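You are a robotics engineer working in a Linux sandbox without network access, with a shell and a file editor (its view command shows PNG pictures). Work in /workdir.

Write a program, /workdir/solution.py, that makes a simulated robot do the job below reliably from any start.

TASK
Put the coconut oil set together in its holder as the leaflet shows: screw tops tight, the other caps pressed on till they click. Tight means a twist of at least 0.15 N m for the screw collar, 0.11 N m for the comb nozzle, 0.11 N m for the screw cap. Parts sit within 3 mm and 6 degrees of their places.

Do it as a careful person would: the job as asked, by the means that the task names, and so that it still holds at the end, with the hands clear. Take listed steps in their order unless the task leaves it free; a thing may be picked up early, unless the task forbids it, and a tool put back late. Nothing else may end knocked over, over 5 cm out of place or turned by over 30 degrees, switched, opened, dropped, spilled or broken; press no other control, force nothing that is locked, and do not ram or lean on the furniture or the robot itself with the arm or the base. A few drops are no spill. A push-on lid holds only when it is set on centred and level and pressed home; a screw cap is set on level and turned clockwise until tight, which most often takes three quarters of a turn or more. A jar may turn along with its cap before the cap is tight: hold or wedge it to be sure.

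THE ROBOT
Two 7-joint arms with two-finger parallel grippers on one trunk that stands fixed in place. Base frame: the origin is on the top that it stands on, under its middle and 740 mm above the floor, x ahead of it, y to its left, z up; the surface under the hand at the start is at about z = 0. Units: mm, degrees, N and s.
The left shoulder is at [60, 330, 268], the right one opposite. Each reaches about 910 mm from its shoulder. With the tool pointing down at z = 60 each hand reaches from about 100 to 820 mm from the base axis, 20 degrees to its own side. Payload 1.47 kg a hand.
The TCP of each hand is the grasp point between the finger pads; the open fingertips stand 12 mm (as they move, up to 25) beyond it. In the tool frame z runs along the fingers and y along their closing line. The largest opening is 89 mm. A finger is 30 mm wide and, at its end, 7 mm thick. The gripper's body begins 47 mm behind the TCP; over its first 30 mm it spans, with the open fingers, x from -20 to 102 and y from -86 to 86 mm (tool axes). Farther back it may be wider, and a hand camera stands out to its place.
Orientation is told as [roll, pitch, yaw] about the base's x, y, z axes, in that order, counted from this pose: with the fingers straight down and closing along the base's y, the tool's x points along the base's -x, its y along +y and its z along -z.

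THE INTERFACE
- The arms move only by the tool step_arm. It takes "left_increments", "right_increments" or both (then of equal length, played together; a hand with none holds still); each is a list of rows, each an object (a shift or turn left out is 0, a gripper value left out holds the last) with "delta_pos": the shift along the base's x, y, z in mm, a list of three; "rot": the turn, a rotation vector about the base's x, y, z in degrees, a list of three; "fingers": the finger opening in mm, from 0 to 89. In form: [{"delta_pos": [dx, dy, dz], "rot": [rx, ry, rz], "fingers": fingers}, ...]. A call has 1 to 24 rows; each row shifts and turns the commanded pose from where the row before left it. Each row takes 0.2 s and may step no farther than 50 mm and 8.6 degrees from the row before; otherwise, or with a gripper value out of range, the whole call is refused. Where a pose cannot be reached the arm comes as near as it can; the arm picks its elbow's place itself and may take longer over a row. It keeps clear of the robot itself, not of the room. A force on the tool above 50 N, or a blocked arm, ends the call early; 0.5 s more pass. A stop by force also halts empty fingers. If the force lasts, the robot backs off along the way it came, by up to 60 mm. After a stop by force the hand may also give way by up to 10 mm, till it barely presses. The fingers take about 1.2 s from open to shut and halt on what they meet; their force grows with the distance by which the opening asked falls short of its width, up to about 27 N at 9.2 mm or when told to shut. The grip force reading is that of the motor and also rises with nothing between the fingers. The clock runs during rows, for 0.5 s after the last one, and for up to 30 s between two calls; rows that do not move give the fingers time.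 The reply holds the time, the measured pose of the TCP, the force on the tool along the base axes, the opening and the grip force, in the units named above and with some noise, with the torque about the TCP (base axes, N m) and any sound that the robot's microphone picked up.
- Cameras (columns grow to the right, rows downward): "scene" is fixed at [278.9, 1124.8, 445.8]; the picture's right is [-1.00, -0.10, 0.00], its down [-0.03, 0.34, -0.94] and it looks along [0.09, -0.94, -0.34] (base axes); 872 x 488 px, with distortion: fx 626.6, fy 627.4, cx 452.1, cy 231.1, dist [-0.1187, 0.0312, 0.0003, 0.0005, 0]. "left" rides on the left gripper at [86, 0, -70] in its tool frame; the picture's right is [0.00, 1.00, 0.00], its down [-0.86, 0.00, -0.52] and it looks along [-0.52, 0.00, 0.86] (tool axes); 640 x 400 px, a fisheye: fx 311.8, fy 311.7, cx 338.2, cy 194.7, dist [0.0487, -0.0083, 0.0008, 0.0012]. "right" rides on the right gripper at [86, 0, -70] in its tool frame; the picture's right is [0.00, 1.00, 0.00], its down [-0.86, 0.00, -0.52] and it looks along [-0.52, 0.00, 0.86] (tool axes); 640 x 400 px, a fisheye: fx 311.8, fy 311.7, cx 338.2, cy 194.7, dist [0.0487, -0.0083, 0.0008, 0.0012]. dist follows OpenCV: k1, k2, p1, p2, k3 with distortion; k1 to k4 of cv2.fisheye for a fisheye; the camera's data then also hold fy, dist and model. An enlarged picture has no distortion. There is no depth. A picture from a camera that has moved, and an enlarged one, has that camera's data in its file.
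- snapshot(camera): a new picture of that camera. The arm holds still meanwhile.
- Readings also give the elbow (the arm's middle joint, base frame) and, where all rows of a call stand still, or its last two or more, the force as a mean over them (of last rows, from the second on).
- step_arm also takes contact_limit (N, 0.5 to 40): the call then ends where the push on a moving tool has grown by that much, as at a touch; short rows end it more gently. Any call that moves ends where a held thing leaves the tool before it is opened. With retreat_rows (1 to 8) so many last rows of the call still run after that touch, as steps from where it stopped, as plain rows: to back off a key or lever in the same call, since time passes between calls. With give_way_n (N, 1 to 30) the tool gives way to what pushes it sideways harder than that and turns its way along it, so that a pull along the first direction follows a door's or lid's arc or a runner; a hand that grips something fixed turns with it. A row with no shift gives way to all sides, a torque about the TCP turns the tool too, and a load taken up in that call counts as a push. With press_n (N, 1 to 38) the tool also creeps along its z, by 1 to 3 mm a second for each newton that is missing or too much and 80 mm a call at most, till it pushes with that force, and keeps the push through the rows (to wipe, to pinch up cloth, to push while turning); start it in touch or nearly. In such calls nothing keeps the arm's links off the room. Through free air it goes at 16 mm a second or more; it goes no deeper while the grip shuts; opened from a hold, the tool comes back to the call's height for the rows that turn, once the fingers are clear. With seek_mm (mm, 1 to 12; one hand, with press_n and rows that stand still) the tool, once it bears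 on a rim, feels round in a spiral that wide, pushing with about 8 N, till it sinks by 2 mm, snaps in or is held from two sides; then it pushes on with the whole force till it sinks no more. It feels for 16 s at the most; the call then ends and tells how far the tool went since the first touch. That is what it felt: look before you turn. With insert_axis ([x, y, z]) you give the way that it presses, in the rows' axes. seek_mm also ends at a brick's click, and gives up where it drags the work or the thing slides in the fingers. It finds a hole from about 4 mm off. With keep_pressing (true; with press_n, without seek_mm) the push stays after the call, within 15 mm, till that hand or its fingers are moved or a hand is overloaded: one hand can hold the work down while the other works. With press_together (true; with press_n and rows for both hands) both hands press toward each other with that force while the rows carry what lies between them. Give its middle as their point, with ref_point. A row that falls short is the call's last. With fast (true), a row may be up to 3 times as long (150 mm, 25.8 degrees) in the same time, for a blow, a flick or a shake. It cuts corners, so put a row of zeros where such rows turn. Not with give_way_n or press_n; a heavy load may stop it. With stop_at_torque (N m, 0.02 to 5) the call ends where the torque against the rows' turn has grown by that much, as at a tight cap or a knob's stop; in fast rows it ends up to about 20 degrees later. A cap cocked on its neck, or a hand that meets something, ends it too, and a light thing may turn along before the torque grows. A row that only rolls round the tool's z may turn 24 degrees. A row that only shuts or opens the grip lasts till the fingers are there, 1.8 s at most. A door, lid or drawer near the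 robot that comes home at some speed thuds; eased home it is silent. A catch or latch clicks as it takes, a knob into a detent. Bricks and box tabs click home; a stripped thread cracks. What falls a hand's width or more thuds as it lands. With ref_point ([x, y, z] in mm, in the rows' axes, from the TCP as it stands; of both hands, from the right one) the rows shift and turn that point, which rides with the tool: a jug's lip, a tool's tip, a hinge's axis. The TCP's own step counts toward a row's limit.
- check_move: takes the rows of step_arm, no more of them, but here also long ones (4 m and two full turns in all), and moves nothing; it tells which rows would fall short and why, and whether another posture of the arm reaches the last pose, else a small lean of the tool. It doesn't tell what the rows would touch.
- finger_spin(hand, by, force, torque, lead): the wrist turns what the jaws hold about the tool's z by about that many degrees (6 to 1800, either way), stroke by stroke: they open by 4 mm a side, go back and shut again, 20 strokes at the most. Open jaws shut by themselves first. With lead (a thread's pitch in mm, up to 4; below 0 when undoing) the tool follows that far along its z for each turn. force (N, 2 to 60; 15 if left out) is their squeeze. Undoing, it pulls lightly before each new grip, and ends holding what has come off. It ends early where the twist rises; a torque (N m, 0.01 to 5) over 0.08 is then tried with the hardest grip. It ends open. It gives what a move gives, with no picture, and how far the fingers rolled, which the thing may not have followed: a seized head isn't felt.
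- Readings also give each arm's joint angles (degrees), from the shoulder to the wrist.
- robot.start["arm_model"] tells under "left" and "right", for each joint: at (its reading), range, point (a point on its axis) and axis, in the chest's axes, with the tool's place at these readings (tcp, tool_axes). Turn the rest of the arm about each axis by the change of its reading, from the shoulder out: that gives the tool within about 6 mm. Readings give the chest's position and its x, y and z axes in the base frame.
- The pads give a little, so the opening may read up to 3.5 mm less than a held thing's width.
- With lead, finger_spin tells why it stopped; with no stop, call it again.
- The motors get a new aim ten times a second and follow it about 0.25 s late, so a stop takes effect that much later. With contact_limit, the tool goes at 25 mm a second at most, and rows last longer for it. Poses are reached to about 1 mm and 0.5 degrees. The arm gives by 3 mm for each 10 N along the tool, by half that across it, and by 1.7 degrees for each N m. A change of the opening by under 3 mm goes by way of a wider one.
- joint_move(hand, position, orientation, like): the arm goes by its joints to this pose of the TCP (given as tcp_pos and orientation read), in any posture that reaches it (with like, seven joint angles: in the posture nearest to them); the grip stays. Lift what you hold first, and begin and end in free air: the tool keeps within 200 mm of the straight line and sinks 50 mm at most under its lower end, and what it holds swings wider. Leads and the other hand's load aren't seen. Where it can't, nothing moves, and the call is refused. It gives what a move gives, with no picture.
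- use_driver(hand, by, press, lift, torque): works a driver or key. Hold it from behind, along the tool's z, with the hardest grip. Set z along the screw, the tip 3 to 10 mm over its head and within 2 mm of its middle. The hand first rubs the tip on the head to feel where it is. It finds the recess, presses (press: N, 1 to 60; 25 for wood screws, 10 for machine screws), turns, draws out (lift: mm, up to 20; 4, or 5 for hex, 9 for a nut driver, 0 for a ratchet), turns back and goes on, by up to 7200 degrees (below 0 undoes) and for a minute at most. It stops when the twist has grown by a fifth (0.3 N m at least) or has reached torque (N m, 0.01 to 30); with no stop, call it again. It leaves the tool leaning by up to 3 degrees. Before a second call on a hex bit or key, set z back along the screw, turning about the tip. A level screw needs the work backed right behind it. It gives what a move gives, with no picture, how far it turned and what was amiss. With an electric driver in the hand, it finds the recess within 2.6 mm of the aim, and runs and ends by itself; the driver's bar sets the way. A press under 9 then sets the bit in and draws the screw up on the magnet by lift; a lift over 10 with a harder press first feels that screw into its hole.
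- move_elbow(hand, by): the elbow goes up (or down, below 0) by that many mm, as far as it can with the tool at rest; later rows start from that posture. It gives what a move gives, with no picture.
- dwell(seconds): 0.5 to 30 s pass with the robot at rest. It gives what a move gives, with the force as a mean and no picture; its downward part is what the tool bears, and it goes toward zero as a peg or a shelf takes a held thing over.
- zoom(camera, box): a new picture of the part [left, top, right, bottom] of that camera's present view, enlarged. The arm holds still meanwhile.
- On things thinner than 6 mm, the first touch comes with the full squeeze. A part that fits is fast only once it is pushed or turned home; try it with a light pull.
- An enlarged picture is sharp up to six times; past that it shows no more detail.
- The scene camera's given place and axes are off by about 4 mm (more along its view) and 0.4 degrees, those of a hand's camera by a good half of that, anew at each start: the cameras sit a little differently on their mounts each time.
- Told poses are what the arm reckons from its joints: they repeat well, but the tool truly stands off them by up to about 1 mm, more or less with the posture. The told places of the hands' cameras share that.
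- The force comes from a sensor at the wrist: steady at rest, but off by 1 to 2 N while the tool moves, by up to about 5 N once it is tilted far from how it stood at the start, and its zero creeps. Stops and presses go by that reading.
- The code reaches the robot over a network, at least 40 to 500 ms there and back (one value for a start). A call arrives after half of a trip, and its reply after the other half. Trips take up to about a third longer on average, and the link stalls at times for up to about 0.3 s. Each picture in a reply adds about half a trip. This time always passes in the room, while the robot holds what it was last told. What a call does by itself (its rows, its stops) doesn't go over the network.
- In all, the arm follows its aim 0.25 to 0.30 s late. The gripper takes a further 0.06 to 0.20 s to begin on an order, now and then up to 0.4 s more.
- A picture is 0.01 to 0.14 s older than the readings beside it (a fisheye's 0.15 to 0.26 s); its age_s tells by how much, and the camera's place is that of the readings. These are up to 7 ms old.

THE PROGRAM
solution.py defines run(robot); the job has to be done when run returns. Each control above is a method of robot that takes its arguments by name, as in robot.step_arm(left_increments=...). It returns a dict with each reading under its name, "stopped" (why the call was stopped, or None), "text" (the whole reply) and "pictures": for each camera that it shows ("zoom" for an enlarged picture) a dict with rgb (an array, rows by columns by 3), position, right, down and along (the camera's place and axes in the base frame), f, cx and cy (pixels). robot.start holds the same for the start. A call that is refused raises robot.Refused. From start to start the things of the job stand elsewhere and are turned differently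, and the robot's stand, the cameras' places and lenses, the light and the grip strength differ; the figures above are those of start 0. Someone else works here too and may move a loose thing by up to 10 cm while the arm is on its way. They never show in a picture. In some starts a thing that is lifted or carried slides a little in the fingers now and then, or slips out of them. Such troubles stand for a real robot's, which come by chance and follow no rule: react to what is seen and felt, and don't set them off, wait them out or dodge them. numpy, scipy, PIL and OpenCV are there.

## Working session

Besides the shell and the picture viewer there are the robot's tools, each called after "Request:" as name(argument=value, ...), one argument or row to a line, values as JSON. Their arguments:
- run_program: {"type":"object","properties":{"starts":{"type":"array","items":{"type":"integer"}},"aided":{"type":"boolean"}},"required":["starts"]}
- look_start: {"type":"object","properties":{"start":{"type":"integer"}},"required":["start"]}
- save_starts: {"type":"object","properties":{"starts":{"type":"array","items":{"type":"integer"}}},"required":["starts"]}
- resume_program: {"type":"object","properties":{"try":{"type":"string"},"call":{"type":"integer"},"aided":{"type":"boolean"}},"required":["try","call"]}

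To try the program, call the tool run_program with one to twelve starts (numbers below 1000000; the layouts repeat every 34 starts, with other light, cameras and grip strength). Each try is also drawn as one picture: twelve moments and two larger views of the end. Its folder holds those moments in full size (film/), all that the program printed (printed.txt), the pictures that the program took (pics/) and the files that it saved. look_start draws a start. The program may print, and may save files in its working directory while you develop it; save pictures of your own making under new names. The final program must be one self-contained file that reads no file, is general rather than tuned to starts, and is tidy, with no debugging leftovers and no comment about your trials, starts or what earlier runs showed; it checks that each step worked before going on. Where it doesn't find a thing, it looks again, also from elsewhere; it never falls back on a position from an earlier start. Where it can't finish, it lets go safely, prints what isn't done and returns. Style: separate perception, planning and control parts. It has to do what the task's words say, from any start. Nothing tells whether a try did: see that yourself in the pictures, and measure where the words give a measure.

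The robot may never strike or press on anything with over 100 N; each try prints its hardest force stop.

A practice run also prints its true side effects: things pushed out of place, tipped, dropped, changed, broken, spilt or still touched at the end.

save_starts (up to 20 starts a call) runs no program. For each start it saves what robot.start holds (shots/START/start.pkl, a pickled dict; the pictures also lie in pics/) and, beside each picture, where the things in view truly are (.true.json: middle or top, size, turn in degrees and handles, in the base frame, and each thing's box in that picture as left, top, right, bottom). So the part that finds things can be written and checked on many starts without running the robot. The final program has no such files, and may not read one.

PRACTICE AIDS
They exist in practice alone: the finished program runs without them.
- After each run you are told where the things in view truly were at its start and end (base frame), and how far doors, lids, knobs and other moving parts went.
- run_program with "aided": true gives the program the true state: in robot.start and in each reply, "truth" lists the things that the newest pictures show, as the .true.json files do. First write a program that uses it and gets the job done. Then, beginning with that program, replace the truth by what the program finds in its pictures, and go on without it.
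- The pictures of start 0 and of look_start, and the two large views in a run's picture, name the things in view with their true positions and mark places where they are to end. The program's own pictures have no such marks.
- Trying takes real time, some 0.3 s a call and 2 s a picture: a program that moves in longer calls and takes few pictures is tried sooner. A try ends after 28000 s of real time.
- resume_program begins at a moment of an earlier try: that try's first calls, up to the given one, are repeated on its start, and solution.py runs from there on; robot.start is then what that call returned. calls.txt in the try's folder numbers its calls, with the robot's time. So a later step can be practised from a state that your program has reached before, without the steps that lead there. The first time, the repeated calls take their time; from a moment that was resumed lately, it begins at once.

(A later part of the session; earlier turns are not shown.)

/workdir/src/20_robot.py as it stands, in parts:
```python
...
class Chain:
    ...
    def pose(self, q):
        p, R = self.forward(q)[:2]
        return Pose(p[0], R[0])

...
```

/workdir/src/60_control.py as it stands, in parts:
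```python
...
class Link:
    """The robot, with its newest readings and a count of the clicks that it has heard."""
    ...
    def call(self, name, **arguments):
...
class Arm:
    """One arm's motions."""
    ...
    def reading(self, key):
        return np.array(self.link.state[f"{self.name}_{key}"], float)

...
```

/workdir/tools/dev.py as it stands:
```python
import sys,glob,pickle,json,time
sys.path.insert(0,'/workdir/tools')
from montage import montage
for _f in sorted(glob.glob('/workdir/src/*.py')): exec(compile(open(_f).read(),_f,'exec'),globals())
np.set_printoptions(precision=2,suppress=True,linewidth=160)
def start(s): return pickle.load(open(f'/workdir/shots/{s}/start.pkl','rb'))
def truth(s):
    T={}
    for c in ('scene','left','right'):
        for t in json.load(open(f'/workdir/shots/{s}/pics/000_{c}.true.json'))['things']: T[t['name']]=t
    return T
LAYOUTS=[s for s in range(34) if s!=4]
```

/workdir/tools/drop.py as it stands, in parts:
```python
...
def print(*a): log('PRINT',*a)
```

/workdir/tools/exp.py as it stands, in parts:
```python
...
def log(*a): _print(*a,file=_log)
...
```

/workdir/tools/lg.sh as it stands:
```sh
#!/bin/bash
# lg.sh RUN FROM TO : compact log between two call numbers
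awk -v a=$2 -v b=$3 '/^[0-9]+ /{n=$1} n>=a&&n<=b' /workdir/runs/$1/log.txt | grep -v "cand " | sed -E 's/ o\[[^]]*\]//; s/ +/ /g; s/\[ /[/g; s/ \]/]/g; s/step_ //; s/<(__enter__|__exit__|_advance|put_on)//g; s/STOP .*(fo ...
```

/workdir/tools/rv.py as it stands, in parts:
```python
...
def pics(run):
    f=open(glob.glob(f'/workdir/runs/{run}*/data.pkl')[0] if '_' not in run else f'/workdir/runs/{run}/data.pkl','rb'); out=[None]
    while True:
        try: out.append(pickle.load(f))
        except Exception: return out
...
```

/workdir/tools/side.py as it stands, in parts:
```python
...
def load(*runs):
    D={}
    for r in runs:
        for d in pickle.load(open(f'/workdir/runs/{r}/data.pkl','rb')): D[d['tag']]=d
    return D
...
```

```bash
cd /workdir && W=165 tools/lg.sh 030_start30 570 580 | grep -v "^ *bears\|snaps\|REFUSED" | cut -c1-165;  grep "^57[6-9] " runs/030_start30/log.txt | cut -c1-200; grep "REFUSED" runs/030_start30/log.txt | head -2 | cut -c1-420; W=165 tools/lg.sh 030_start29 112 126 | cut -c1-150
```

```text
570 1034s l _hovering<set_down p[452.8 473.4 148.2] F[0.2 0.1 0.2] Mz 0.01 w 24.8
571 1036s l fingers<take p[453.2 473.3 148.1] F[0.4 -0.2 0.1] Mz 0.01 w 26.4
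572 1038s joint l joints<_reach<travel p[475.4 477.3 205.4] F[0.2 0.2 0.2] Mz 0.01 w 26.4 dq 4
573 1040s joint l joints<_reach<travel p[497.7 452.1 150.4] F[0.1 0.4 0.3] Mz -0.04 w 26.4 dq 2
574 1046s l line<_hovering p[417.2 452.3 45.9] F[0.1 0.4 0.6] Mz -0.03 w 26.4
575 0s zoom l look<_look_at<_grip pic156
 fit tip track<_grip<take sup 0.85/300 d[0.3 -0.7 0.] r[0. -0. 0.8] true[7.7 0.3 8.8]
576 1049s l line<_grip<take p[440.3 464.5 27.4] F[0. 0. 0.4] Mz 0.01 w 26.4
577 1050s l fingers<_grip<take p[440.3 464.4 27.4] F[0. 0.1 0.3] Mz -0.01 w 12.7
578 1052s l _hovering<take p[497.8 451.1 150.5] F[0.3 0.2 0.5] Mz 0.01 w 12.7
579 1055s joint l joints<_reach<travel p[496.9 472.3 265.7] F[0.1 0.2 0.3] Mz -0.02 w 12.7 dq 1
580 1056s joint r joints<_reach<travel p[259.1 -215.2 437.6] F[0.3 -0.3 -0.9] Mz 0.00 w 50.4 dq 1
PRINT tip cap: the left arm finds no way
576 1049s step_ l line<_grip<take p[440.3 464.5  27.4] o[   0.2   54.9 -149.1] F[0.  0.  0.4] Mz 0.01 w 26.4
577 1050s step_ l fingers<_grip<take p[440.3 464.4  27.4] o[   0.2   54.9 -149.1] F[0.  0.1 0.3] Mz -0.01 w 12.7
578 1052s step_ l _hovering<__exit__<take p[497.8 451.1 150.5] o[   0.2   54.8 -149.1] F[0.3 0.2 0.5] Mz 0.01 w 12.7
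579 1055s joint l joints<_reach<travel p[496.9 472.3 265.7] o[   0.5   54.8 -139.6] F[0.1 0.2 0.3] Mz -0.02 w 12.7 dq 1
REFUSED joint_move joint_move was refused: it found no way there; nothing moved {'hand': 'left', 'position': [666.4499003275549, 366.48097289762984, 282.6017187059898], 'orientation': [29.129469954420816, 39.22791244600813, -145.5363313965621], 'like': [11.039490498772874, 2.776636252228756, -11.87189595771024, 124.22889460049615, 46.227418199963104, 8.424864872873147, -19.946724047827345]}
REFUSED joint_move joint_move was refused: it found no way there; nothing moved {'hand': 'left', 'position': [590.6716440871502, 115.96492582969336, 374.2900874202413], 'orientation': [31.705433139575266, 43.15062500760492, 179.5499877109211], 'like': [27.296763367479098, -9.988747858723013, -7.25371467680952, 123.9969496702781, 45.84749657089317, 23.389667657477048, -29.452556903084623]}
112 193s l fingers<check_load p[368. 212.6 216.] F[-0.1 -0.2 -0.2] Mz 0.00 w 50.0
113 0s snaps s view<search<_find pic41
114 0s snaps l glance<view<search pic42
115 0s snaps r glance<view<search pic43
116 0s zoom l look<_close_up<_examine pic44
 bears pump identify<_examine<search True sup 0.69/228 col 1.00 tilt 80 at[325.6 46.7 1.5] true[-8.4 -38.3 10.5]
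117 201s l fingers<take p[368. 212.6 216.] F[-0.1 -0.2 -0.2] Mz 0.01 w 25.9
118 204s joint l joints<joints<_reach p[354.5 168.4 168.2] F[-0.1 -0.4 0.1] Mz -0.01 w 25.9 dq 3
119 207s joint l joints<joints<_reach p[355.2 79.9 220.6] F[0. -0.2 -0.1] Mz -0.01 w 25.9 dq 1
120 208s joint l joints<_reach<travel p[348.9 148. 151.2] F[0.2 0.1 -0.3] Mz -0.01 w 25.9 dq 3
121 213s l line<_hovering p[348.7 147.3 55.7] F[-0.1 -0.4 -0.3] Mz 0.00 w 25.9
122 0s zoom l look<_look_at<_grip pic45
 fit pump track<_grip<take sup 0.65/224 d[0.9 0.4 0.] r[-0. 0. 1.] true[40.2 0.8 10.5]
123 216s l line<_grip<take p[340.6 117.1 28.6] F[0. -0.6 -0.4] Mz 0.00 w 25.9
124 218s l fingers<_grip<take p[340.6 117.1 28.6] F[-0.1 -0.3 -0.3] Mz -0.01 w 18.9
125 219s l fingers<_grip<take p[340.6 117.1 28.6] F[-0.1 -0.2 -0.3] Mz 0.02 w 25.7
126 221s l _hovering<take p[347.3 147. 150.6] F[-0.1 -0.1 -0.4] Mz 0.01 w 25.7
PRINT pump: the fingers did not get it
```

```bash
cd /workdir && cat > /tmp/ref.py <<'E'
import re,sys,glob,ast,numpy as np
from scipy.spatial.transform import Rotation as Ro
np.set_printoptions(precision=0,suppress=True,linewidth=200)
def tilt(o): 
    R=Ro.from_euler('xyz',o,degrees=True).as_matrix(); return R.T@[0,0,1]
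for f in sorted(glob.glob('/workdir/runs/0[23]*/log.txt')):
    last={}; seen=set()
    for l in open(f):
        m=re.match(r'(\d+) \S+ (step_|joint) (\w) .* p\[([^\]]*)\] o\[([^\]]*)\].* w ([\d.]+)',l)
        if m:
            p,o=np.array(m[4].split(),float),np.array(m[5].split(),float); h=m[3]
            if m[2]=='joint' and h in last:
                a=np.degrees(np.arccos(np.clip(tilt(o)@tilt(last[h][1]),-1,1)))
                if a>20 and float(m[6])<45 and abs(float(m[6])-last[h][3])<.3 and last[h][4]: print('ok  ',f[14:25],m[1],last[h][0],last[h][1],'->',p,o,'dtilt %.0f'%a,m[6])
            held=last.get(h,[0]*5)[4]
            if 'fingers<_grip' in l: held=True
            if 'fingers<_release' in l or 'check_load' in l or 'fingers<take' in l: held=False
            last[h]=(p,o,m[1],float(m[6]),held)
        elif l.startswith('REFUSED joint'):
            d=ast.literal_eval(l[l.index('{'):]); h=d['hand'][0]; o=np.array(d['orientation'])
            k=(tuple(np.round(d['position'])),last[h][2])
            if len(seen)<7 and k not in seen: print('REF ',f[14:25],last[h][2],last[h][0],last[h][1],'->',np.array(d['position']),o,'dtilt %.0f'%np.degrees(np.arccos(np.clip(tilt(o)@tilt(last[h][1]),-1,1))),last[h][3],last[h][4],l[40:70],np.array(d['like']))
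            seen.add(k)
E
python3 /tmp/ref.py | cut -c1-230
```

```text
REF  023_start0/ 55 [ 415. -125.  378.] [  -0.    0. -150.] -> [ 259. -215.  438.] [   0.    0. -150.] dtilt 0 49.9 0 d: it found no way there; noth [ 30. -42.   0. 117.  -0. 105.  -0.]
REF  024_start1/ 141 [467. 293. 378.] [ -0.   0. 175.] -> [324.  16. 378.] [  0.   0. 130.] dtilt 0 24.0 False d: it found no way there; noth [ 50. -13.  -0. 106.  -0.  87.  -0.]
REF  024_start3/ 141 [ 415. -124.  378.] [   0.   -0. -150.] -> [ 259. -215.  438.] [   0.    0. -150.] dtilt 0 34.8 False d: it found no way there; noth [ 30. -42.   0. 117.   0. 105.   0.]
REF  024_start3/ 141 [ 415. -124.  378.] [   0.   -0. -150.] -> [257. -99. 516.] [   0.   -0. -113.] dtilt 0 34.8 False d: it found no way there; noth [ 53. -22.  -2.  89.  -1. 113. -17.]
ok   027_start27 85 [ 307. -104.  219.] [-25.  52. 128.] -> [ 270. -214.  199.] [ -0.  70. 150.] dtilt 21 36.0
ok   029_start21 135 [173.  67. 234.] [  0.  24. 171.] -> [256. 130. 165.] [  0. -50.  90.] dtilt 74 28.0
REF  029_start27 66 [418. 166. 240.] [  0.  70. 122.] -> [277. -49. 284.] [ -0.  70. 146.] dtilt 0 36.0 True d: it found no way there; noth [  72.  -31.   -1.  157. -107.   37.  124.]
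ok   029_start27 67 [418. 166. 240.] [  0.  70. 122.] -> [259. 215. 438.] [ -0.   0. 150.] dtilt 70 36.0
ok   029_start27 69 [259. 215. 438.] [ -0.   0. 150.] -> [370. -89. 394.] [  0.  48. 176.] dtilt 48 36.0
ok   029_start27 70 [370. -89. 394.] [  0.  48. 176.] -> [ 269. -214.  199.] [ -0.  70. 150.] dtilt 22 36.0
ok   030_start23 115 [ 324. -124.  154.] [ -0.  48. -90.] -> [ 404. -179.  249.] [  0.  -2. -40.] dtilt 50 36.0
ok   030_start23 116 [ 404. -179.  249.] [  0.  -2. -40.] -> [ 413. -128.  182.] [ -0. -42.   0.] dtilt 40 36.0
REF  030_start23 245 [388. 383. 149.] [  0.  55. 103.] -> [483.  99. 232.] [   0.   -9. -141.] dtilt 64 26.4 True d: it found no way there; noth [-19.   7.  46. 110.   3.  69.  65.]
REF  030_start23 246 [388. 397. 206.] [  0.  55. 103.] -> [165. 679. 182.] [  31.    3. -153.] dtilt 57 26.4 True d: it found no way there; noth [-139.    4.   55.  123.   16.   80.  -64.]
REF  030_start23 246 [388. 397. 206.] [  0.  55. 103.] -> [290. 527. 154.] [ 39.  25. 165.] dtilt 41 26.4 True d: it found no way there; noth [-144.    5.   83.  134.   24.   82.  -95.]
REF  030_start23 246 [388. 397. 206.] [  0.  55. 103.] -> [224. 655. 182.] [  31.    3. -163.] dtilt 57 26.4 True d: it found no way there; noth [-129.    4.   55.  123.   16.   80.  -64.]
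ok   030_start23 247 [388. 397. 206.] [  0.  55. 103.] -> [425. 229. 163.] [ 32.  -8. 160.] dtilt 68 26.4
REF  030_start23 247 [425. 229. 163.] [ 32.  -8. 160.] -> [377.   6. 217.] [   0.   -7. -141.] dtilt 32 26.4 True d: it found no way there; noth [-24.  -4.  65. 120.  11.  63.  75.]
ok   030_start23 248 [425. 229. 163.] [ 32.  -8. 160.] -> [473. 456. 152.] [   0.  -34. -151.] dtilt 40 26.4
ok   030_start23 315 [420. 228. 202.] [ 0. 28. 38.] -> [316.  10. 187.] [  0. -18.  55.] dtilt 46 27.6
ok   030_start23 420 [431. 116. 152.] [  0. -32. -28.] -> [343. -97. 205.] [-0. 54. 87.] dtilt 86 14.8
ok   030_start23 471 [389. 173. 151.] [  0. -32. 137.] -> [306. -26. 181.] [ 6. 16. 84.] dtilt 48 26.4
ok   030_start23 474 [ 295. -101.  173.] [11. 38. 77.] -> [ 299. -119.  232.] [-0. 59. 69.] dtilt 23 26.4
ok   030_start28 86 [229. 206. 234.] [ 0. 32. 49.] -> [341. 186. 208.] [ 1. -8. 24.] dtilt 40 36.0
ok   030_start28 87 [341. 186. 208.] [ 1. -8. 24.] -> [337. -16. 240.] [ -0. -37. -20.] dtilt 29 36.0
ok   030_start28 326 [356. -54. 152.] [ -0. -42. 146.] -> [ 270. -146.  218.] [ -0.  28. 112.] dtilt 70 26.0
REF  030_start28 326 [ 270. -146.  218.] [ -0.  28. 112.] -> [259. -40. 198.] [ -0.  59. 113.] dtilt 31 26.0 True d: it found no way there; noth [ 40. -10.  10. 173. -23. -43.  10.]
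ok   030_start28 327 [ 270. -146.  218.] [ -0.  28. 112.] -> [415. 125. 378.] [ -0.   0. 150.] dtilt 28 26.0
ok   030_start28 328 [415. 125. 378.] [ -0.   0. 150.] -> [248. -14. 205.] [ -0.  55. 114.] dtilt 55 26.0
REF  030_start29 325 [611. 392. 206.] [ -0.  48. -42.] -> [435. 568. 144.] [  -0.  -42. -150.] dtilt 90 12.7 True d: it found no way there; noth [-31.  36.  -1.  83.  -1. 103.  -2.]
ok   030_start29 326 [611. 392. 206.] [ -0.  48. -42.] -> [464. 259. 378.] [ -0.   0. 170.] dtilt 48 12.7
ok   030_start29 327 [464. 259. 378.] [ -0.   0. 170.] -> [436. 567. 145.] [  -0.  -42. -150.] dtilt 42 12.7
ok   030_start30 79 [320.  94. 156.] [-0. 48. 90.] -> [472. 485. 172.] [   0.  -42. -150.] dtilt 90 42.0
ok   030_start30 285 [-173. -465.  250.] [ -0.  -5. 120.] -> [ -24. -434.  286.] [ 0. 16. 37.] dtilt 21 25.6
ok   030_start30 292 [ 304. -216.  330.] [  0.  25. 115.] -> [ 259. -215.  438.] [   0.    0. -150.] dtilt 25 25.6
ok   030_start30 323 [166.  66. 250.] [   0.   -5. -105.] -> [130. -69. 330.] [ -0.  25. -15.] dtilt 30 25.6
ok   030_start30 331 [130. -69. 330.] [ -0.  25. -15.] -> [203. 202. 250.] [  -0.   -5. -105.] dtilt 30 25.6
ok   030_start30 383 [ 259. -215.  438.] [  -0.    0. -150.] -> [202. 202. 330.] [  0.  25. -15.] dtilt 25 25.6
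ok   030_start30 385 [202. 202. 330.] [  0.  25. -15.] -> [ 259. -216.  438.] [   0.    0. -150.] dtilt 25 25.6
ok   030_start30 405 [ 260. -216.  438.] [   0.    0. -150.] -> [202. 201. 330.] [ -0.  25. -15.] dtilt 25 25.6
ok   030_start30 409 [202. 201. 330.] [ -0.  25. -15.] -> [ 259. -215.  438.] [  -0.    0. -150.] dtilt 25 25.6
ok   030_start30 459 [495.  89. 234.] [   0.   38. -151.] -> [370. 136. 204.] [  -0.    2. -144.] dtilt 37 27.6
ok   030_start30 460 [370. 136. 204.] [  -0.    2. -144.] -> [329.  18. 147.] [  -0.  -40. -120.] dtilt 41 27.6
REF  030_start30 579 [497. 472. 266.] [   0.   55. -140.] -> [666. 366. 283.] [  29.   39. -146.] dtilt 25 12.7 True d: it found no way there; noth [ 11.   3. -12. 124.  46.   8. -20.]
REF  030_start30 579 [497. 472. 266.] [   0.   55. -140.] -> [591. 116. 374.] [ 32.  43. 180.] dtilt 23 12.7 True d: it found no way there; noth [ 27. -10.  -7. 124.  46.  23. -29.]
REF  030_start30 579 [497. 472. 266.] [   0.   55. -140.] -> [620. 211. 374.] [  32.   43. -170.] dtilt 23 12.7 True d: it found no way there; noth [ 17. -10.  -7. 124.  46.  23. -29.]
REF  030_start30 579 [497. 472. 266.] [   0.   55. -140.] -> [518. 114. 433.] [ 38.  45. 177.] dtilt 26 12.7 True d: it found no way there; noth [ 27. -25.  -7. 130.  46.  32. -29.]
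REF  030_start30 579 [497. 472. 266.] [   0.   55. -140.] -> [685. 422. 266.] [  28.   34. -150.] dtilt 28 12.7 True d: it found no way there; noth [  2.  10. -12. 114.  49.  23. -28.]
REF  030_start30 579 [497. 472. 266.] [   0.   55. -140.] -> [680. 374. 264.] [  32.   31. -147.] dtilt 33 12.7 True d: it found no way there; noth [  5.   8. -11. 117.  50.  22. -23.]
REF  030_start30 579 [497. 472. 266.] [   0.   55. -140.] -> [637. 318. 254.] [  0.  40. 163.] dtilt 14 12.7 True d: it found no way there; noth [ 19.   0. -17. 128.  40.  16. -51.]
ok   030_start32 98 [225.  61. 206.] [ -0.  48. -10.] -> [ 475. -204.  184.] [ -46.    4. -126.] dtilt 59 28.0
ok   030_start32 99 [ 475. -204.  184.] [ -46.    4. -126.] -> [ 430. -573.  168.] [  0. -42. 120.] dtilt 62 28.0
ok   030_start32 128 [ 552. -574.  240.] [-0. 55. 34.] -> [ 480. -511.  201.] [  0. -35. 141.] dtilt 90 28.0
```

```bash
cd /workdir && cat tools/side.py | head -30; cat > /tmp/r2.py <<'E'
import sys; sys.path.insert(0,'/workdir/tools')
from rv import *
np.set_printoptions(precision=0,suppress=True,linewidth=200)
for run,k in (('030_start30',156),('030_start23',60)):
    D=pics(run); s=D[k]['state']; print(run,s['left_joint angles'],s['right_joint angles'],s['left_tcp_pos'],s['right_tcp_pos'])
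st=pickle.load(open('/workdir/shots/30/start.pkl','rb')); print(st['arm_model']['left']['range'])
E
python3 /tmp/r2.py; sed -n '575,586p' runs/030_start30/calls.txt; ls runs/030_start30 runs/030_start30/film | head -30
```

```text
import sys; sys.path.insert(0,'/workdir/tools')
from dev import *
def rect(pic,O,U,V,ur,vr,sc,grid=5,gamma=.7):
    us=np.arange(ur[0],ur[1],1/sc); vs=np.arange(vr[1],vr[0],-1/sc)
    uu,vv=np.meshgrid(us,vs); uv=pic.project(O+uu[...,None]*U+vv[...,None]*V).astype(np.float32)
    im=cv2.remap(pic.rgb[:,:,::-1].copy(),uv[...,0],uv[...,1],cv2.INTER_CUBIC); im=(255*(im/255.)**gamma).astype(np.uint8); o=im.copy()
    for u in range(int(np.ceil(ur[0]/grid))*grid,int(ur[1])+1,grid):
        x=int(round((u-ur[0])*sc)); cv2.line(o,(x,0),(x,o.shape[0]),(0,0,255) if u==0 else (255,0,255),1); cv2.putText(im,str(u),(x-6,im.shape[0]-3),0,.33,(0,0,0),1)
    for v in range(int(np.ceil(vr[0]/grid))*grid,int(vr[1])+1,grid):
        y=int(round((vr[1]-v)*sc)); cv2.line(o,(0,y),(o.shape[1],y),(0,0,255) if v==0 else (255,0,255),1); cv2.putText(im,str(v),(1,y+4),0,.33,(0,0,0),1)
    return cv2.addWeighted(im,.72,o,.28,0)
def tool(d,h='left'): return Pose.from_reading(d['state'][h+'_tcp_pos'],d['state'][h+'_orientation'])
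def load(*runs):
    D={}
    for r in runs:
        for d in pickle.load(open(f'/workdir/runs/{r}/data.pkl','rb')): D[d['tag']]=d
    return D
def draw(pic,items,covers=(),sc=1,gamma=.75,count=500):
    im=(255*(pic.rgb[:,:,::-1]/255.)**gamma).astype(np.uint8)
    if sc!=1: im=cv2.resize(im,None,fx=sc,fy=sc,interpolation=cv2.INTER_CUBIC)
    im=np.ascontiguousarray(im)
    for k,(shape,pose) in enumerate(items):
        P,_=shape.outline(pose,pic,covers,count)
        for u,v in (pic.project(pose@P)+.5)*sc-.5: cv2.circle(im,(int(u*16),int(v*16)),14,[(255,0,255),(0,255,255),(0,0,255)][k%3],-1,cv2.LINE_AA,4)
    return im
030_start30 [10.9, 38.6, -15.1, 169.4, 17.7, -76.4, 21.1] [29.0, -41.9, 0.4, 116.9, 0.3, 105.1, -0.6] [417.2, 452.3, 45.9] [259.1, -215.1, 437.6]
030_start23 [-103.0, 31.9, 63.4, 145.4, 28.4, 48.4, -137.6] [29.6, -12.3, 0.3, 105.3, 0.2, 87.2, -0.3] [387.8, 383.3, 53.6] [415.3, -125.2, 378.0]
[[-175.0, 175.0], [-116.0, 118.0], [-175.0, 175.0], [-3.0, 181.0], [-175.0, 175.0], [-95.0, 178.0], [-175.0, 175.0]]
575 1046.1 s zoom
576 1048.7 s step_arm
577 1050.2 s step_arm
578 1052.5 s step_arm
579 1054.8 s joint_move
580 1056.2 s joint_move
581 1058.3 s joint_move
582 1060.4 s joint_move
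583 1062.5 s joint_move
584 1064.2 s joint_move
585 1066.1 s joint_move
586 1068.0 s joint_move
runs/030_start30:
calls.txt
data.pkl
film
film.png
log.txt
pics
printed.txt
solution.py

runs/030_start30/film:
00_0s.png
01_49s.png
02_86s.png
03_145s.png
04_231s.png
05_318s.png
06_482s.png
07_570s.png
08_649s.png
09_785s.png
10_918s.png
11_1068s.png
```

```bash
cd /workdir && cat tools/build.py; cat > tools/exp.py <<'E'
np.set_printoptions(precision=0,suppress=True,linewidth=200)
def run(robot):
    link=Link(robot)
    if 'arm_model' not in link.state:
        print('no model'); return
    arm=Arm(link,'left'); q0=arm.q; print('q0',q0,'right',link.state['right_joint angles'])
    def go(q):
        p,o=arm.chain.pose(q).reading()
        try: link.call('joint_move',hand='left',position=p,orientation=o,like=list(map(float,q))); return f'ok{np.abs(arm.q-q).max():.0f}'
        except Refusal as r: return 'REF'
    if q0[0]>-50: goals=[[11,3,-12,124,46,8,-20],[19,0,-17,128,40,16,-51]]
    else: goals=[[-18.6,7,45.9,110,3,68.6,65],[-139,4,55,123,16,80,-64]]
    for g in goals:
        g=np.array(g,float)
        for parts in (1,2,4,8):
            out=[]
            for k in range(1,parts+1):
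                q=q0+(g-q0)*k/parts; r=go(q); out.append(r)
                if r=='REF': out.append(str(q)+str(arm.chain.pose(q).p)); 
            print(parts,*out)
            back=[go(q0+(arm.q-q0)*f) for f in (.75,.66,.5,0)] if np.abs(arm.q-q0).max()>3 else ''
            print('  back',*back)
            if 'REF' not in out: break
E
python3 tools/build.py tools/exp.py
```

```text
import sys,glob,os
def source(): return ''.join(open(f).read() for f in sorted(glob.glob('/workdir/src/*.py')))
if __name__=='__main__':
    s=source()
    for f in sys.argv[1:]: s+='\n\n'+open(f).read()
    open('/workdir/solution.py','w').write(s); compile(s,'solution.py','exec'); print(len(s.splitlines()),'lines')
2502 lines
```

```bash
cd /workdir && ls tools; grep -n "arm_model" tools/*.py | head
```

```text
EE.pkl
__pycache__
aid.py
bears.py
blk.py
both.sh
build.py
bundle.py
cal1.py
cal2.py
cal3.py
chk1.py
chk2.py
col.py
comp.py
dbg.py
dev.py
drop.py
ed.py
exp.py
fake.py
feas.py
geo.py
inh.py
kin0.py
lab.py
lbl.py
lg.sh
lib0.py
lying.py
montage.py
mounts.pkl
mounts2.pkl
noz.py
ortho.py
plan.py
rectify.py
rims.py
rt.py
rv.py
shape.py
shp.py
side.py
stats.py
sum.sh
sv1.py
sv2.py
tab.py
tools/comp.py:4:st=start(0); chest=Pose(st["chest position"],np.transpose(st["chest axes"])); ch=Chain(st['arm_model']['left'],chest)
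tools/dbg.py:47:        d={k2:v for k2,v in d.items() if k2!='rgb'}; d.update(n=_D.n,tag=_stack(),cam=h,png=cv2.imencode('.png',r['pictures'][c]['rgb'][...,:3],[cv2.IMWRITE_PNG_COMPRESSION,1])[1],state={k2:v for k2,v in self.state.items() if k2 not in('pictures','text','truth','arm_model')},T=dict(_D.truth))
tools/exp.py:4:    if 'arm_model' not in link.state:
tools/fake.py:5:        s.start=start(n); s.st=dict(s.start); chest=Pose(s.st["chest position"],np.transpose(s.st["chest axes"])); s.ch={h:Chain(s.st['arm_model'][h],chest) for h in HANDS}; s.moves=0
tools/feas.py:3:    st=start(s); chest=Pose(st["chest position"],np.transpose(st["chest axes"])); chains={h:Chain(st['arm_model'][h],chest) for h in HANDS}
tools/sv1.py:12:    st=start(s); chest=Pose(st["chest position"],np.transpose(st["chest axes"])); chains={h:Chain(st['arm_model'][h],chest) for h in HANDS}
```

Request:
resume_program(
  try="runs/030_start23",
  call=245,
)

```text
start 23: the program ran to its end; ended at 520 s after 18 calls; force stops 0; side effects: oil collar is still touched; picture: runs/031_start23/film.png
truly, at the start (base frame, mm): marble bottle holder middle [218.0, 210.0, 16.0], turned -133.0 degrees; brown square bottle middle [337.0, 210.0, 44.0], turned -127.0 degrees; white square bottle middle [440.0, 211.0, 49.0], turned -172.0 degrees; blue square bottle middle [439.0, 520.0, 36.0], turned -114.0 degrees; pump middle [231.0, 40.0, 50.0], turned -135.0 degrees; screw collar middle [410.0, 320.0, 10.0], turned -122.0 degrees; pump button middle [291.0, 160.0, 8.0], turned -118.0 degrees; pump hood middle [393.0, 102.0, 17.0], turned -55.0 degrees; comb nozzle middle [560.0, 269.0, 36.0], turned -128.0 degrees; tip cap middle [492.0, 174.0, 8.0], turned 82.0 degrees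; roller ball insert middle [241.0, 112.0, 10.0], turned 54.0 degrees; screw cap middle [387.0, 164.0, 15.0], turned -78.0 degrees; leaflet middle [633.0, 90.0, 133.0], turned -139.0 degrees
truly, at the end (base frame, mm): marble bottle holder middle [218.0, 210.0, 16.0], turned -133.0 degrees; brown square bottle middle [274.0, 270.0, 52.0], turned 137.0 degrees; white square bottle middle [218.0, 210.0, 57.0], turned -43.0 degrees; blue square bottle middle [165.0, 153.0, 44.0], turned 137.0 degrees; pump middle [274.0, 270.0, 80.0], turned -88.0 degrees; screw collar middle [393.0, 363.0, 135.0], turned -166.0 degrees; pump button middle [464.0, 100.0, 8.0], turned -118.0 degrees; pump hood middle [393.0, 102.0, 17.0], turned -55.0 degrees; comb nozzle middle [560.0, 269.0, 36.0], turned -128.0 degrees; tip cap middle [492.0, 174.0, 8.0], turned 82.0 degrees; roller ball insert middle [263.0, 157.0, 7.0], turned 158.0 degrees; screw cap middle [387.0, 164.0, 15.0], turned -78.0 degrees; leaflet middle [633.0, 90.0, 133.0], turned -139.0 degrees
q0 [-134.   14.   96.  144.   39.   68. -137.] right [29.6, -12.3, 0.3, 105.3, 0.2, 87.2, -0.3]
1 REF [-19.   7.  46. 110.   3.  69.  65.][482.  98. 232.]
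  back
2 REF [-76.  11.  71. 127.  21.  68. -36.][450. 276. 161.] REF [-19.   7.  46. 110.   3.  69.  65.][482.  98. 232.]
  back
4 ok1 ok4 ok2 ok2
  back ok1 ok3 ok1 ok1
1 REF [-139.    4.   55.  123.   16.   80.  -64.][165. 678. 179.]
  back
2 ok1 ok5
  back ok7 ok3 ok1 ok4
```

Request:
resume_program(
  try="runs/030_start30",
  call=579,
)

```text
start 30: the program ran to its end; ended at 1072 s after 10 calls; force stops 0; side effects: none; picture: runs/032_start30/film.png
truly, at the start (base frame, mm): marble bottle holder middle [337.0, 248.0, 16.0], turned -137.0 degrees; brown square bottle middle [257.0, 337.0, 44.0], turned -28.0 degrees; white square bottle middle [441.0, 127.0, 49.0], turned 31.0 degrees; blue square bottle middle [253.0, 427.0, 36.0], turned -146.0 degrees; pump middle [231.0, 40.0, 50.0], turned -135.0 degrees; screw collar middle [335.0, 111.0, 10.0], turned 120.0 degrees; pump button middle [170.0, 85.0, 8.0], turned -84.0 degrees; pump hood middle [207.0, 262.0, 17.0], turned -123.0 degrees; comb nozzle middle [526.0, 318.0, 36.0], turned -41.0 degrees; tip cap middle [402.0, 189.0, 8.0], turned -32.0 degrees; roller ball insert middle [23.0, -83.0, 10.0], turned -40.0 degrees; screw cap middle [223.0, 110.0, 15.0], turned -165.0 degrees; leaflet middle [540.0, 4.0, 133.0], turned -133.0 degrees
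truly, at the end (base frame, mm): marble bottle holder middle [337.0, 248.0, 16.0], turned -137.0 degrees; brown square bottle middle [398.0, 303.0, 52.0], turned -137.0 degrees; white square bottle middle [337.0, 248.0, 57.0], turned 41.0 degrees; blue square bottle middle [280.0, 196.0, 44.0], turned 42.0 degrees; pump middle [299.0, 114.0, 7.0], turned -14.0 degrees; screw collar middle [335.0, 113.0, 10.0], turned 120.0 degrees; pump button middle [170.0, 85.0, 8.0], turned -84.0 degrees; pump hood middle [207.0, 262.0, 17.0], turned -123.0 degrees; comb nozzle middle [452.0, 244.0, 9.0], turned 29.0 degrees; tip cap middle [402.0, 189.0, 8.0], turned -32.0 degrees; screw cap middle [223.0, 110.0, 15.0], turned -165.0 degrees
q0 [ 25.  -7. -15. 143.  91. -40. -58.] right [28.9, -42.0, 0.4, 117.0, 0.4, 104.9, -0.8]
1 ok10
  back ok1 ok2 ok2 ok4
1 ok5
  back ok2 ok5 ok8 ok3
```

```bash
cd /workdir && W=150 tools/lg.sh 030_start23 70 78 | cut -c1-150; W=150 tools/lg.sh 030_start30 430 477 | grep -v "snaps\|joints<" | cut -c1-140;  W=150 tools/lg.sh 030_start32 446 453| cut -c1-150; W=150 tools/lg.sh 030_start31 173 186| grep -v snaps | cut -c1-150
```

```text
70 0s snaps r glance<view<search pic33
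71 0s zoom r look<_close_up<_examine pic34
 bears white identify<_examine<search True sup 0.93/268 col 0.70 tilt 90 at[458.2 209.2 18.7] true[-48.8 -9.8 18.7] -14.7
72 122s l fingers<take p[463.3 400.9 377.6] F[0.1 0. 0.] Mz 0.00 w 50.0
73 124s joint r joints<_reach<travel p[415. -125.4 377.9] F[-0.1 -0.2 -0.1] Mz 0.02 w 49.2 dq 0
74 126s joint l joints<_reach<travel p[540.2 225.8 155.] F[0. 0.1 0.2] Mz 0.01 w 50.0 dq 0
75 131s l line<_hovering p[540. 225.3 76.5] F[-0.1 0.1 0.4] Mz 0.02 w 50.0
76 0s zoom l look<_look_at<_grip pic35
 fit white track<_grip<take sup 0.78/266 d[0. 0.5 0.] r[-0. -0. 0.1] true[-49.7 0.2 18.7] -14.6
77 134s l line<_grip<take p[522.5 222. 47.3] F[0.1 0.1 1.3] Mz 0.01 w 50.0 STOP force on the tool changed
78 136s l _hovering<take p[539. 226.2 154.8] F[-0.1 0. 0.1] Mz 0.01 w 50.0
PRINT white bottle: the left hand was stopped on its way
430 774s l line<_grip<take p[523.4 319.9 29.] F[0.7 0. 0.3] Mz 0.01 w 40.8
431 775s l fingers<_grip<take p[523.4 319.9 29.] F[0.7 0. 0.3] Mz 0.02 w 26.8
432 777s l _hovering<take p[523.8 319.6 151.2] F[0.3 -0.3 -0.1] Mz 0.02 w 26.8
 TRUTH moved tip [402. 189. 8.] -> [305. 1. 10.] [0.0, 21.0] 114.0
434 782s l _hovering<fit p[387.6 264.7 182.3] F[0.4 0.3 0.1] Mz 0.02 w 36.0
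 TRUTH moved tip [305. 1. 10.] -> [293. -9. 6.] [-3.0, 15.0] 165.0
435 783s l fingers<_hovering p[387.7 264.8 182.3] F[0.5 0.2 0.2] Mz 0.02 w 0.0
PRINT DROP nozzle [387.7 264.8 182.3]
PRINT comb nozzle: dropped
436 785s l fingers<check_load p[387.7 264.7 182.2] F[0.6 0.2 0.2] Mz 0.02 w 50.1
440 0s zoom l look<_close_up<_examine pic137
 bears nozzle identify<_examine<search True sup 0.56/246 col 0.95 tilt 95 at[519.9 209.2 14.6] true[31. 19.4 28.6] -5.6
441 792s r fingers<take p[259.3 -214.2 438.] F[0.4 -0.6 -0.6] Mz 0.01 w 40.4
445 804s r line<_hovering p[464.4 176.2 54.3] F[0.6 0.2 0.5] Mz 0.02 w 40.4
446 0s zoom r look<_look_at<_grip pic138
 fit nozzle track<_grip<take sup 0.45/256 d[-1.5 1.8 0.] r[-0. 0. 4.4] true[35.1 2.8 28.6] -1.1
447 808s r line<_grip<take p[496.2 194.2 27.1] F[0.1 0.1 1.5] Mz 0.04 w 40.4
448 809s r fingers<_grip<take p[496.2 194.2 27.5] F[0.6 -0.2 1.6] Mz 0.05 w 33.1
449 811s r fingers<_grip<take p[496.6 195.1 28.3] F[0.7 0.1 0.7] Mz 0.04 w 40.8
450 813s r _hovering<take p[463.5 175.7 149.2] F[0.5 0. 0.4] Mz 0.04 w 40.8
PRINT comb nozzle: the fingers did not get it
451 814s r fingers<take p[463.7 176. 149.2] F[0.6 -0.1 0.5] Mz 0.04 w 40.8
453 820s r line<_hovering p[464.9 173.4 54.6] F[0.8 0. 0.5] Mz 0.05 w 40.8
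454 0s zoom r look<_look_at<_grip pic139
 fit nozzle track<_grip<take sup 0.43/229 d[0.9 1.5 0.] r[-0. 0. -4.3] true[34.9 -1.5 28.6] -3.9
455 824s r line<_grip<take p[495.1 198.8 27.5] F[0.6 0. 0.6] Mz 0.04 w 40.8
 TRUTH moved nozzle [489. 191. 8.] -> [488. 198. 12.] [-7.0, 32.0] -76.0
456 825s r fingers<_grip<take p[495.2 198.7 28.] F[0.7 -0.1 0.8] Mz 0.03 w 27.6
457 827s r _hovering<take p[463.7 177.1 149.3] F[0.5 0. 0.4] Mz 0.05 w 27.6
461 836s r line<_hovering p[329. 18. 65.1] F[0.4 -0.9 -1.2] Mz -0.09 w 27.6
462 840s r _lower<set_down p[329.5 17.8 33.] F[0.4 -0.9 -0.6] Mz -0.08 w 27.6 STOP force on the tool changed
463 841s r bear<_release<set_down p[329.5 17.8 33.] F[0.5 -0.9 -0.8] Mz -0.09 w 27.6
 TRUTH moved nozzle [319. 7. 39.] -> [325. -3. 36.] [0.0, 72.0] -59.0
464 842s r fingers<_release<set_down p[329.5 17.7 32.9] F[0.4 -0.8 -1.1] Mz -0.08 w 39.3
465 844s r _hovering<set_down p[328.6 17.2 147.4] F[0.3 -0.9 -1.1] Mz -0.09 w 39.3
466 846s r fingers<take p[328.9 17.4 147.] F[0.3 -0.8 -1.1] Mz -0.08 w 41.2
469 852s r line<_hovering p[321.6 4.1 116.] F[0.4 -0.7 -0.5] Mz 0.00 w 41.2
470 0s zoom r look<_look_at<_grip pic140
 fit nozzle track<_grip<take sup 0.69/221 d[-3.8 4.1 0.] r[0. 0. 0.] true[-0.5 -0.1 0.] 32.1
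471 854s r _hovering<take p[321.6 4.3 150.9] F[0.2 -1.1 -1.] Mz 0.00 w 41.2
PRINT comb nozzle: it stands otherwise than it seemed from afar
472 855s r fingers<take p[321.8 4.6 151.3] F[0.3 -0.7 -0.9] Mz 0.00 w 41.2
474 859s r line<_hovering p[323. -1.1 116.2] F[0.3 -0.7 -0.8] Mz 0.00 w 41.2
475 0s zoom r look<_look_at<_grip pic141
 fit nozzle track<_grip<take sup 0.72/221 d[-0. 0.2 0.] r[0. 0. 0.] true[-0.4 -0.2 0.] -3.9
476 864s r line<_grip<take p[325.3 1.4 35.3] F[0.5 -0.7 -0.7] Mz 0.01 w 41.2 STOP force on the tool changed
477 866s r _hovering<take p[325.6 1. 151.1] F[0.3 -0.8 -0.7] Mz 0.00 w 41.2
PRINT comb nozzle: the right hand was stopped on its way
446 828s joint l joints<_reach<travel p[415.3 125.2 378.3] F[0.7 -0.5 -0.7] Mz -0.02 w 38.8 dq 2
447 832s joint r joints<joints<_reach p[201.7 -693.2 327.9] F[0.2 0.8 0.] Mz 0.01 w 27.3 dq 1
448 834s joint r joints<joints<_reach p[419.8 -377.4 276.] F[0.4 0.7 0.] Mz 0.01 w 27.3 dq 0
449 837s joint r joints<_reach<travel p[312.4 -153.4 149.9] F[0.2 0.7 0.1] Mz 0.01 w 27.3 dq 1
450 842s r line<_hovering p[312.4 -153.8 61.3] F[0.6 0.8 0.3] Mz 0.02 w 27.3
451 0s zoom r look<_look_at<_grip pic161
 fit tip track<_grip<take sup 0.86/300 d[-2. 0.6 0.] r[0. 0. 0.] true[0.2 -0. 0.]
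452 844s r line<_grip<take p[311.1 -153.8 38.] F[0.4 0.5 1.4] Mz 0.02 w 27.3 STOP force on the tool changed
453 846s r _hovering<take p[309.7 -154.8 149.8] F[0.3 1.1 -0.1] Mz 0.02 w 27.3
PRINT tip cap: the right hand was stopped on its way
173 327s r fingers<_hovering p[377.6 -79.5 156.1] F[-0.6 -0.2 0.2] Mz 0.00 w 0.0
PRINT DROP nozzle [377.6 -79.5 156.1]
PRINT comb nozzle: dropped
174 329s r fingers<check_load p[377.6 -79.5 156.] F[-0.6 -0.2 0.1] Mz 0.00 w 50.1
178 0s zoom r look<_close_up<_examine pic59
 bears nozzle identify<_examine<search False sup 0.41/31 col 0.46 tilt 96 at[363. -167. 14.8] true[6.4 -30.6 19.8] 115.3
179 338s joint r joints<_reach<travel p[304.6 -216.6 329.7] F[-0.5 -0.1 0.] Mz -0.02 w 50.1 dq 0
181 0s zoom r look<_close_up<_examine pic61
 bears nozzle identify<_examine<search False sup 0.38/60 col 1.00 tilt 96 at[347.9 -181.3 14.8] true[-8.7 -44.9 19.8] 21.2
182 346s joint r joints<_reach<travel p[323.6 -15.8 330.2] F[-0.5 -0.5 0.1] Mz -0.05 w 50.1 dq 1
184 352s joint r joints<_reach<travel p[431.8 -503. 330.1] F[-0.4 -0.1 0.] Mz 0.03 w 50.1 dq 4
186 355s joint r joints<joints<_reach p[147.2 -727.4 349.3] F[-0.8 -0.4 0.] Mz -0.01 w 50.1 dq 3
```

```bash
cd /workdir && rm -f view/a.png; S=0.62 C=3 python3 tools/rv.py 030_start23 35:white 030_start31 61 59 030_start30 138:nozzle 139:nozzle 030_start26 $(grep -B1 "bears roller" runs/030_start26/log.txt | grep -o "pic[0-9]*" | sed -n 3p | tr -d pic); grep "roller" runs/030_start26/log.txt | grep -v TRUTH | sed -n 4,30p | cut -c1-150
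```

```text
PRINT DROP roller [ 651.2 -435.5  153.9]
PRINT roller ball insert: dropped
   cand roller 1.13(2) 0.77(215) 0.77(166) 0.77(548)
   bears roller identify<_examine<search False sup 0.42/210 col 1.00 tilt 83 at[ 668.2 -378.3    6.6] true[-0.8  9.7 12.6]
   bears roller identify<_examine<search False sup 0.27/53 col 0.00 tilt 90 at[ 651.4 -208.3    7.5] true[-16.6 182.7  13.5]
   cand roller 1.08(9) 0.80(175) 0.76(425) 0.76(545)
   bears roller identify<_examine<search False sup 0.35/207 col 0.81 tilt 94 at[ 656.4 -399.1    8.3] true[-9.6 -1.1 14.3]
   cand roller 0.83(16) 0.80(182) 0.76(430) 0.76(550)
   cand roller 0.81(192) 0.77(26) 0.77(557) 0.76(437)
   cand roller 0.84(197) 0.77(560) 0.76(441) 0.74(224)
   cand roller 0.84(212) 0.78(571) 0.76(452) 0.74(239)
   cand roller 0.84(224) 0.79(579) 0.76(461) 0.74(252)
PRINT roller ball insert: the roller ball insert is not to be found
   cand roller 1.01(3) 0.79(296) 0.77(357) 0.76(236)
   cand roller 1.10(0) 0.77(360) 0.75(279) 0.72(315)
   bears roller identify<_examine<search False sup 0.39/224 col 1.00 tilt 87 at[ 657.3 -445.9    7.1] true[ 6.3  6.1 13.1]
   cand roller 1.03(6) 0.54(192) 0.51(133) 0.44(196)
   bears roller identify<_examine<search False sup 0.34/172 col 1.00 tilt 0 at[ 648.4 -459.8    0. ] true[-0.6 -0.8  6. ]
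   cand roller 0.76(10) 0.53(142) 0.51(196) 0.45(101)
   cand roller 0.54(7) 0.53(202) 0.51(147) 0.49(102)
   cand roller 0.59(7) 0.50(154) 0.50(204) 0.49(104)
   cand roller 0.59(11) 0.50(158) 0.46(206) 0.45(106)
   cand roller 0.49(171) 0.48(15) 0.47(208) 0.43(117)
   cand roller 0.49(167) 0.46(210) 0.43(114) 0.42(121)
   cand roller 0.49(171) 0.46(212) 0.43(116) 0.42(124)
PRINT roller ball insert: the roller ball insert is not to be found
   cand roller 1.11(2) 0.77(242) 0.77(406) 0.75(319)
```

View /workdir/view/a.png

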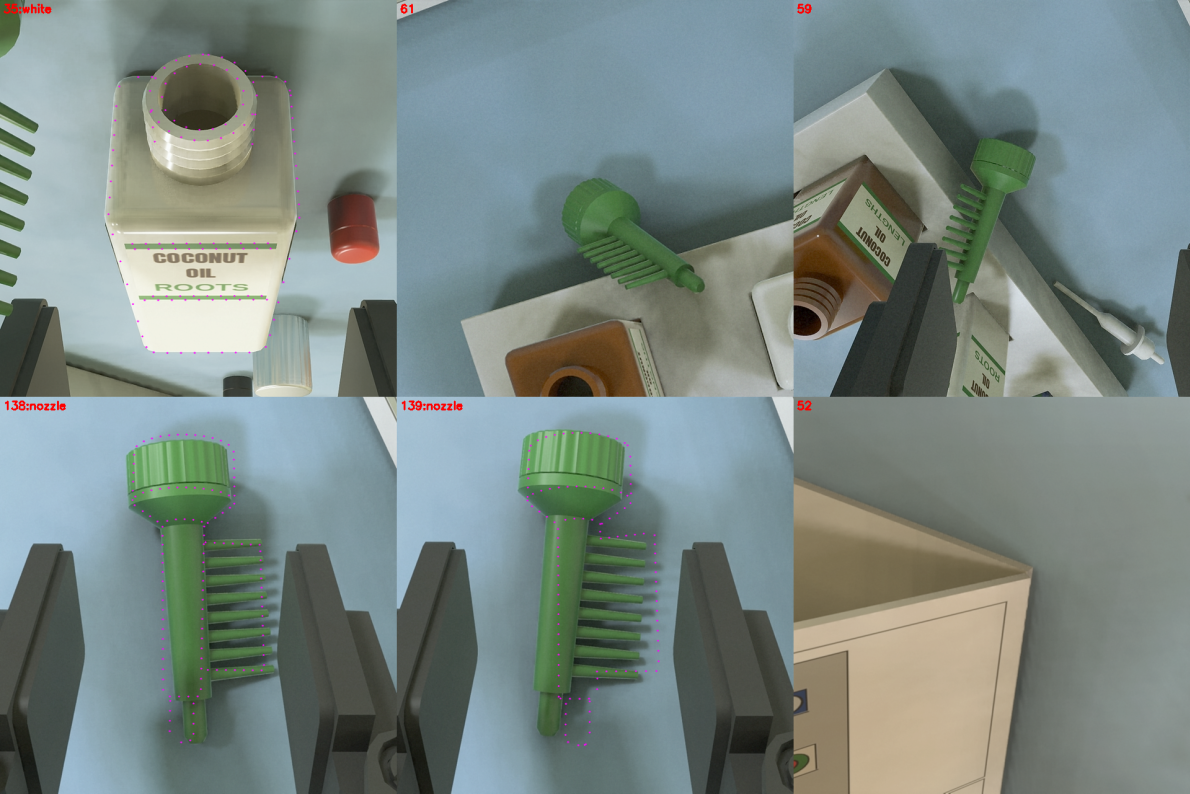

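```bash
cd /workdir && python3 tools/build.py tools/dbg.py
cat tools/ed.py; cat tools/inh.py | head -40; cat tools/feas.py | head -30
```

```text
2561 lines
def sub(p,a,b,n=1):
    p='/workdir/'+p; s=open(p).read(); assert a in s,(p,a); open(p,'w').write(s.replace(a,b) if n==0 else s.replace(a,b,n))
def cut(p,a,b,new):
    p='/workdir/'+p; s=open(p).read(); i=s.index(a); j=s.index(b,i+1) if b else len(s); open(p,'w').write(s[:i]+new+s[j:])
from rv import *
def aims(runs):
    for run in runs:
        for k,d in enumerate(pics(run)):
            if d and '_take_aim' in d['tag'] and d['load']:
                if run[:3]<'027':
                    h=d['cam']; p,R=d['mounts'][h]; d['mounts'][h]=(p+[0,0,.7],R)
                yield run,k,d
def runs(*pre): return [os.path.basename(os.path.dirname(f)) for a in pre for f in sorted(glob.glob(f'/workdir/runs/{a}*/data.pkl'))]
if __name__=='__main__':
  out=[]
  for run,k,d in aims(runs(*sys.argv[1:])):
    v=closeup(d); P=places(d); n=d['load'][1]; T=tp(d,n); ax=v.axes
    a=v.in_hand(n,P[n]); b=v.fitter(n,[]).find(P[n],(4,0,4,0,0,0),.6,(4,1,4,0,0,n in POCKETS)); c=v.slid(n,P[n])
    f=lambda r:f"{r.support:.2f} d{((r.pose.p-P[n].p)@ax).round(1)} e{((r.pose.p-T.p)@ax).round(1)}"
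    out.append(f"{n:6} {run[1:3]}/{run[9:]:2} {k:2} {f(a)} | {f(b)} | {c.support:.2f} t{c.pose.tilt:.1f}")
  print(*sorted(out),sep='\n')
from chk1 import *
def setup(s):
    st=start(s); chest=Pose(st["chest position"],np.transpose(st["chest axes"])); chains={h:Chain(st['arm_model'][h],chest) for h in HANDS}
    views=[View(Picture(d),table_tint(d['rgb'])) for d in st['pictures'].values()]
    W=World(Table(views))
    T=things(s)
    for n,t in T.items(): W.places[n]=tpose(t)
    W.places['nozzle']=W.places['nozzle']@Pose([-3.5,0,0]); W.places['block']=W.places['pump']@BLOCK_HOLES[0].inverse()
    return W,Planner(W,chains)
if __name__=='__main__':
  for s in map(int,sys.argv[1:]) if len(sys.argv)>1 else LAYOUTS:
    t0=time.time(); W,P=setup(s); out=[]
    for n in PARTS:
        o=''
        for k in range(3):
            if n not in W.places: o=n+'?'; break
            L=P.leg(n)
            if not L: o+=f'[{n} FAIL]'; break
            l=round(L.pick.goal.lean); o+=f"{L.pick.hand[0]}{L.score:.0f}"+(f'@{l}' if l else '')
            if L.spot is None: break
            o+='>'; W.places[n]=Pose(L.spot)
        out.append(o); W.places[n]=W.seat(n)
    print(s,*out,f'{time.time()-t0:.0f}s',flush=True)
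```

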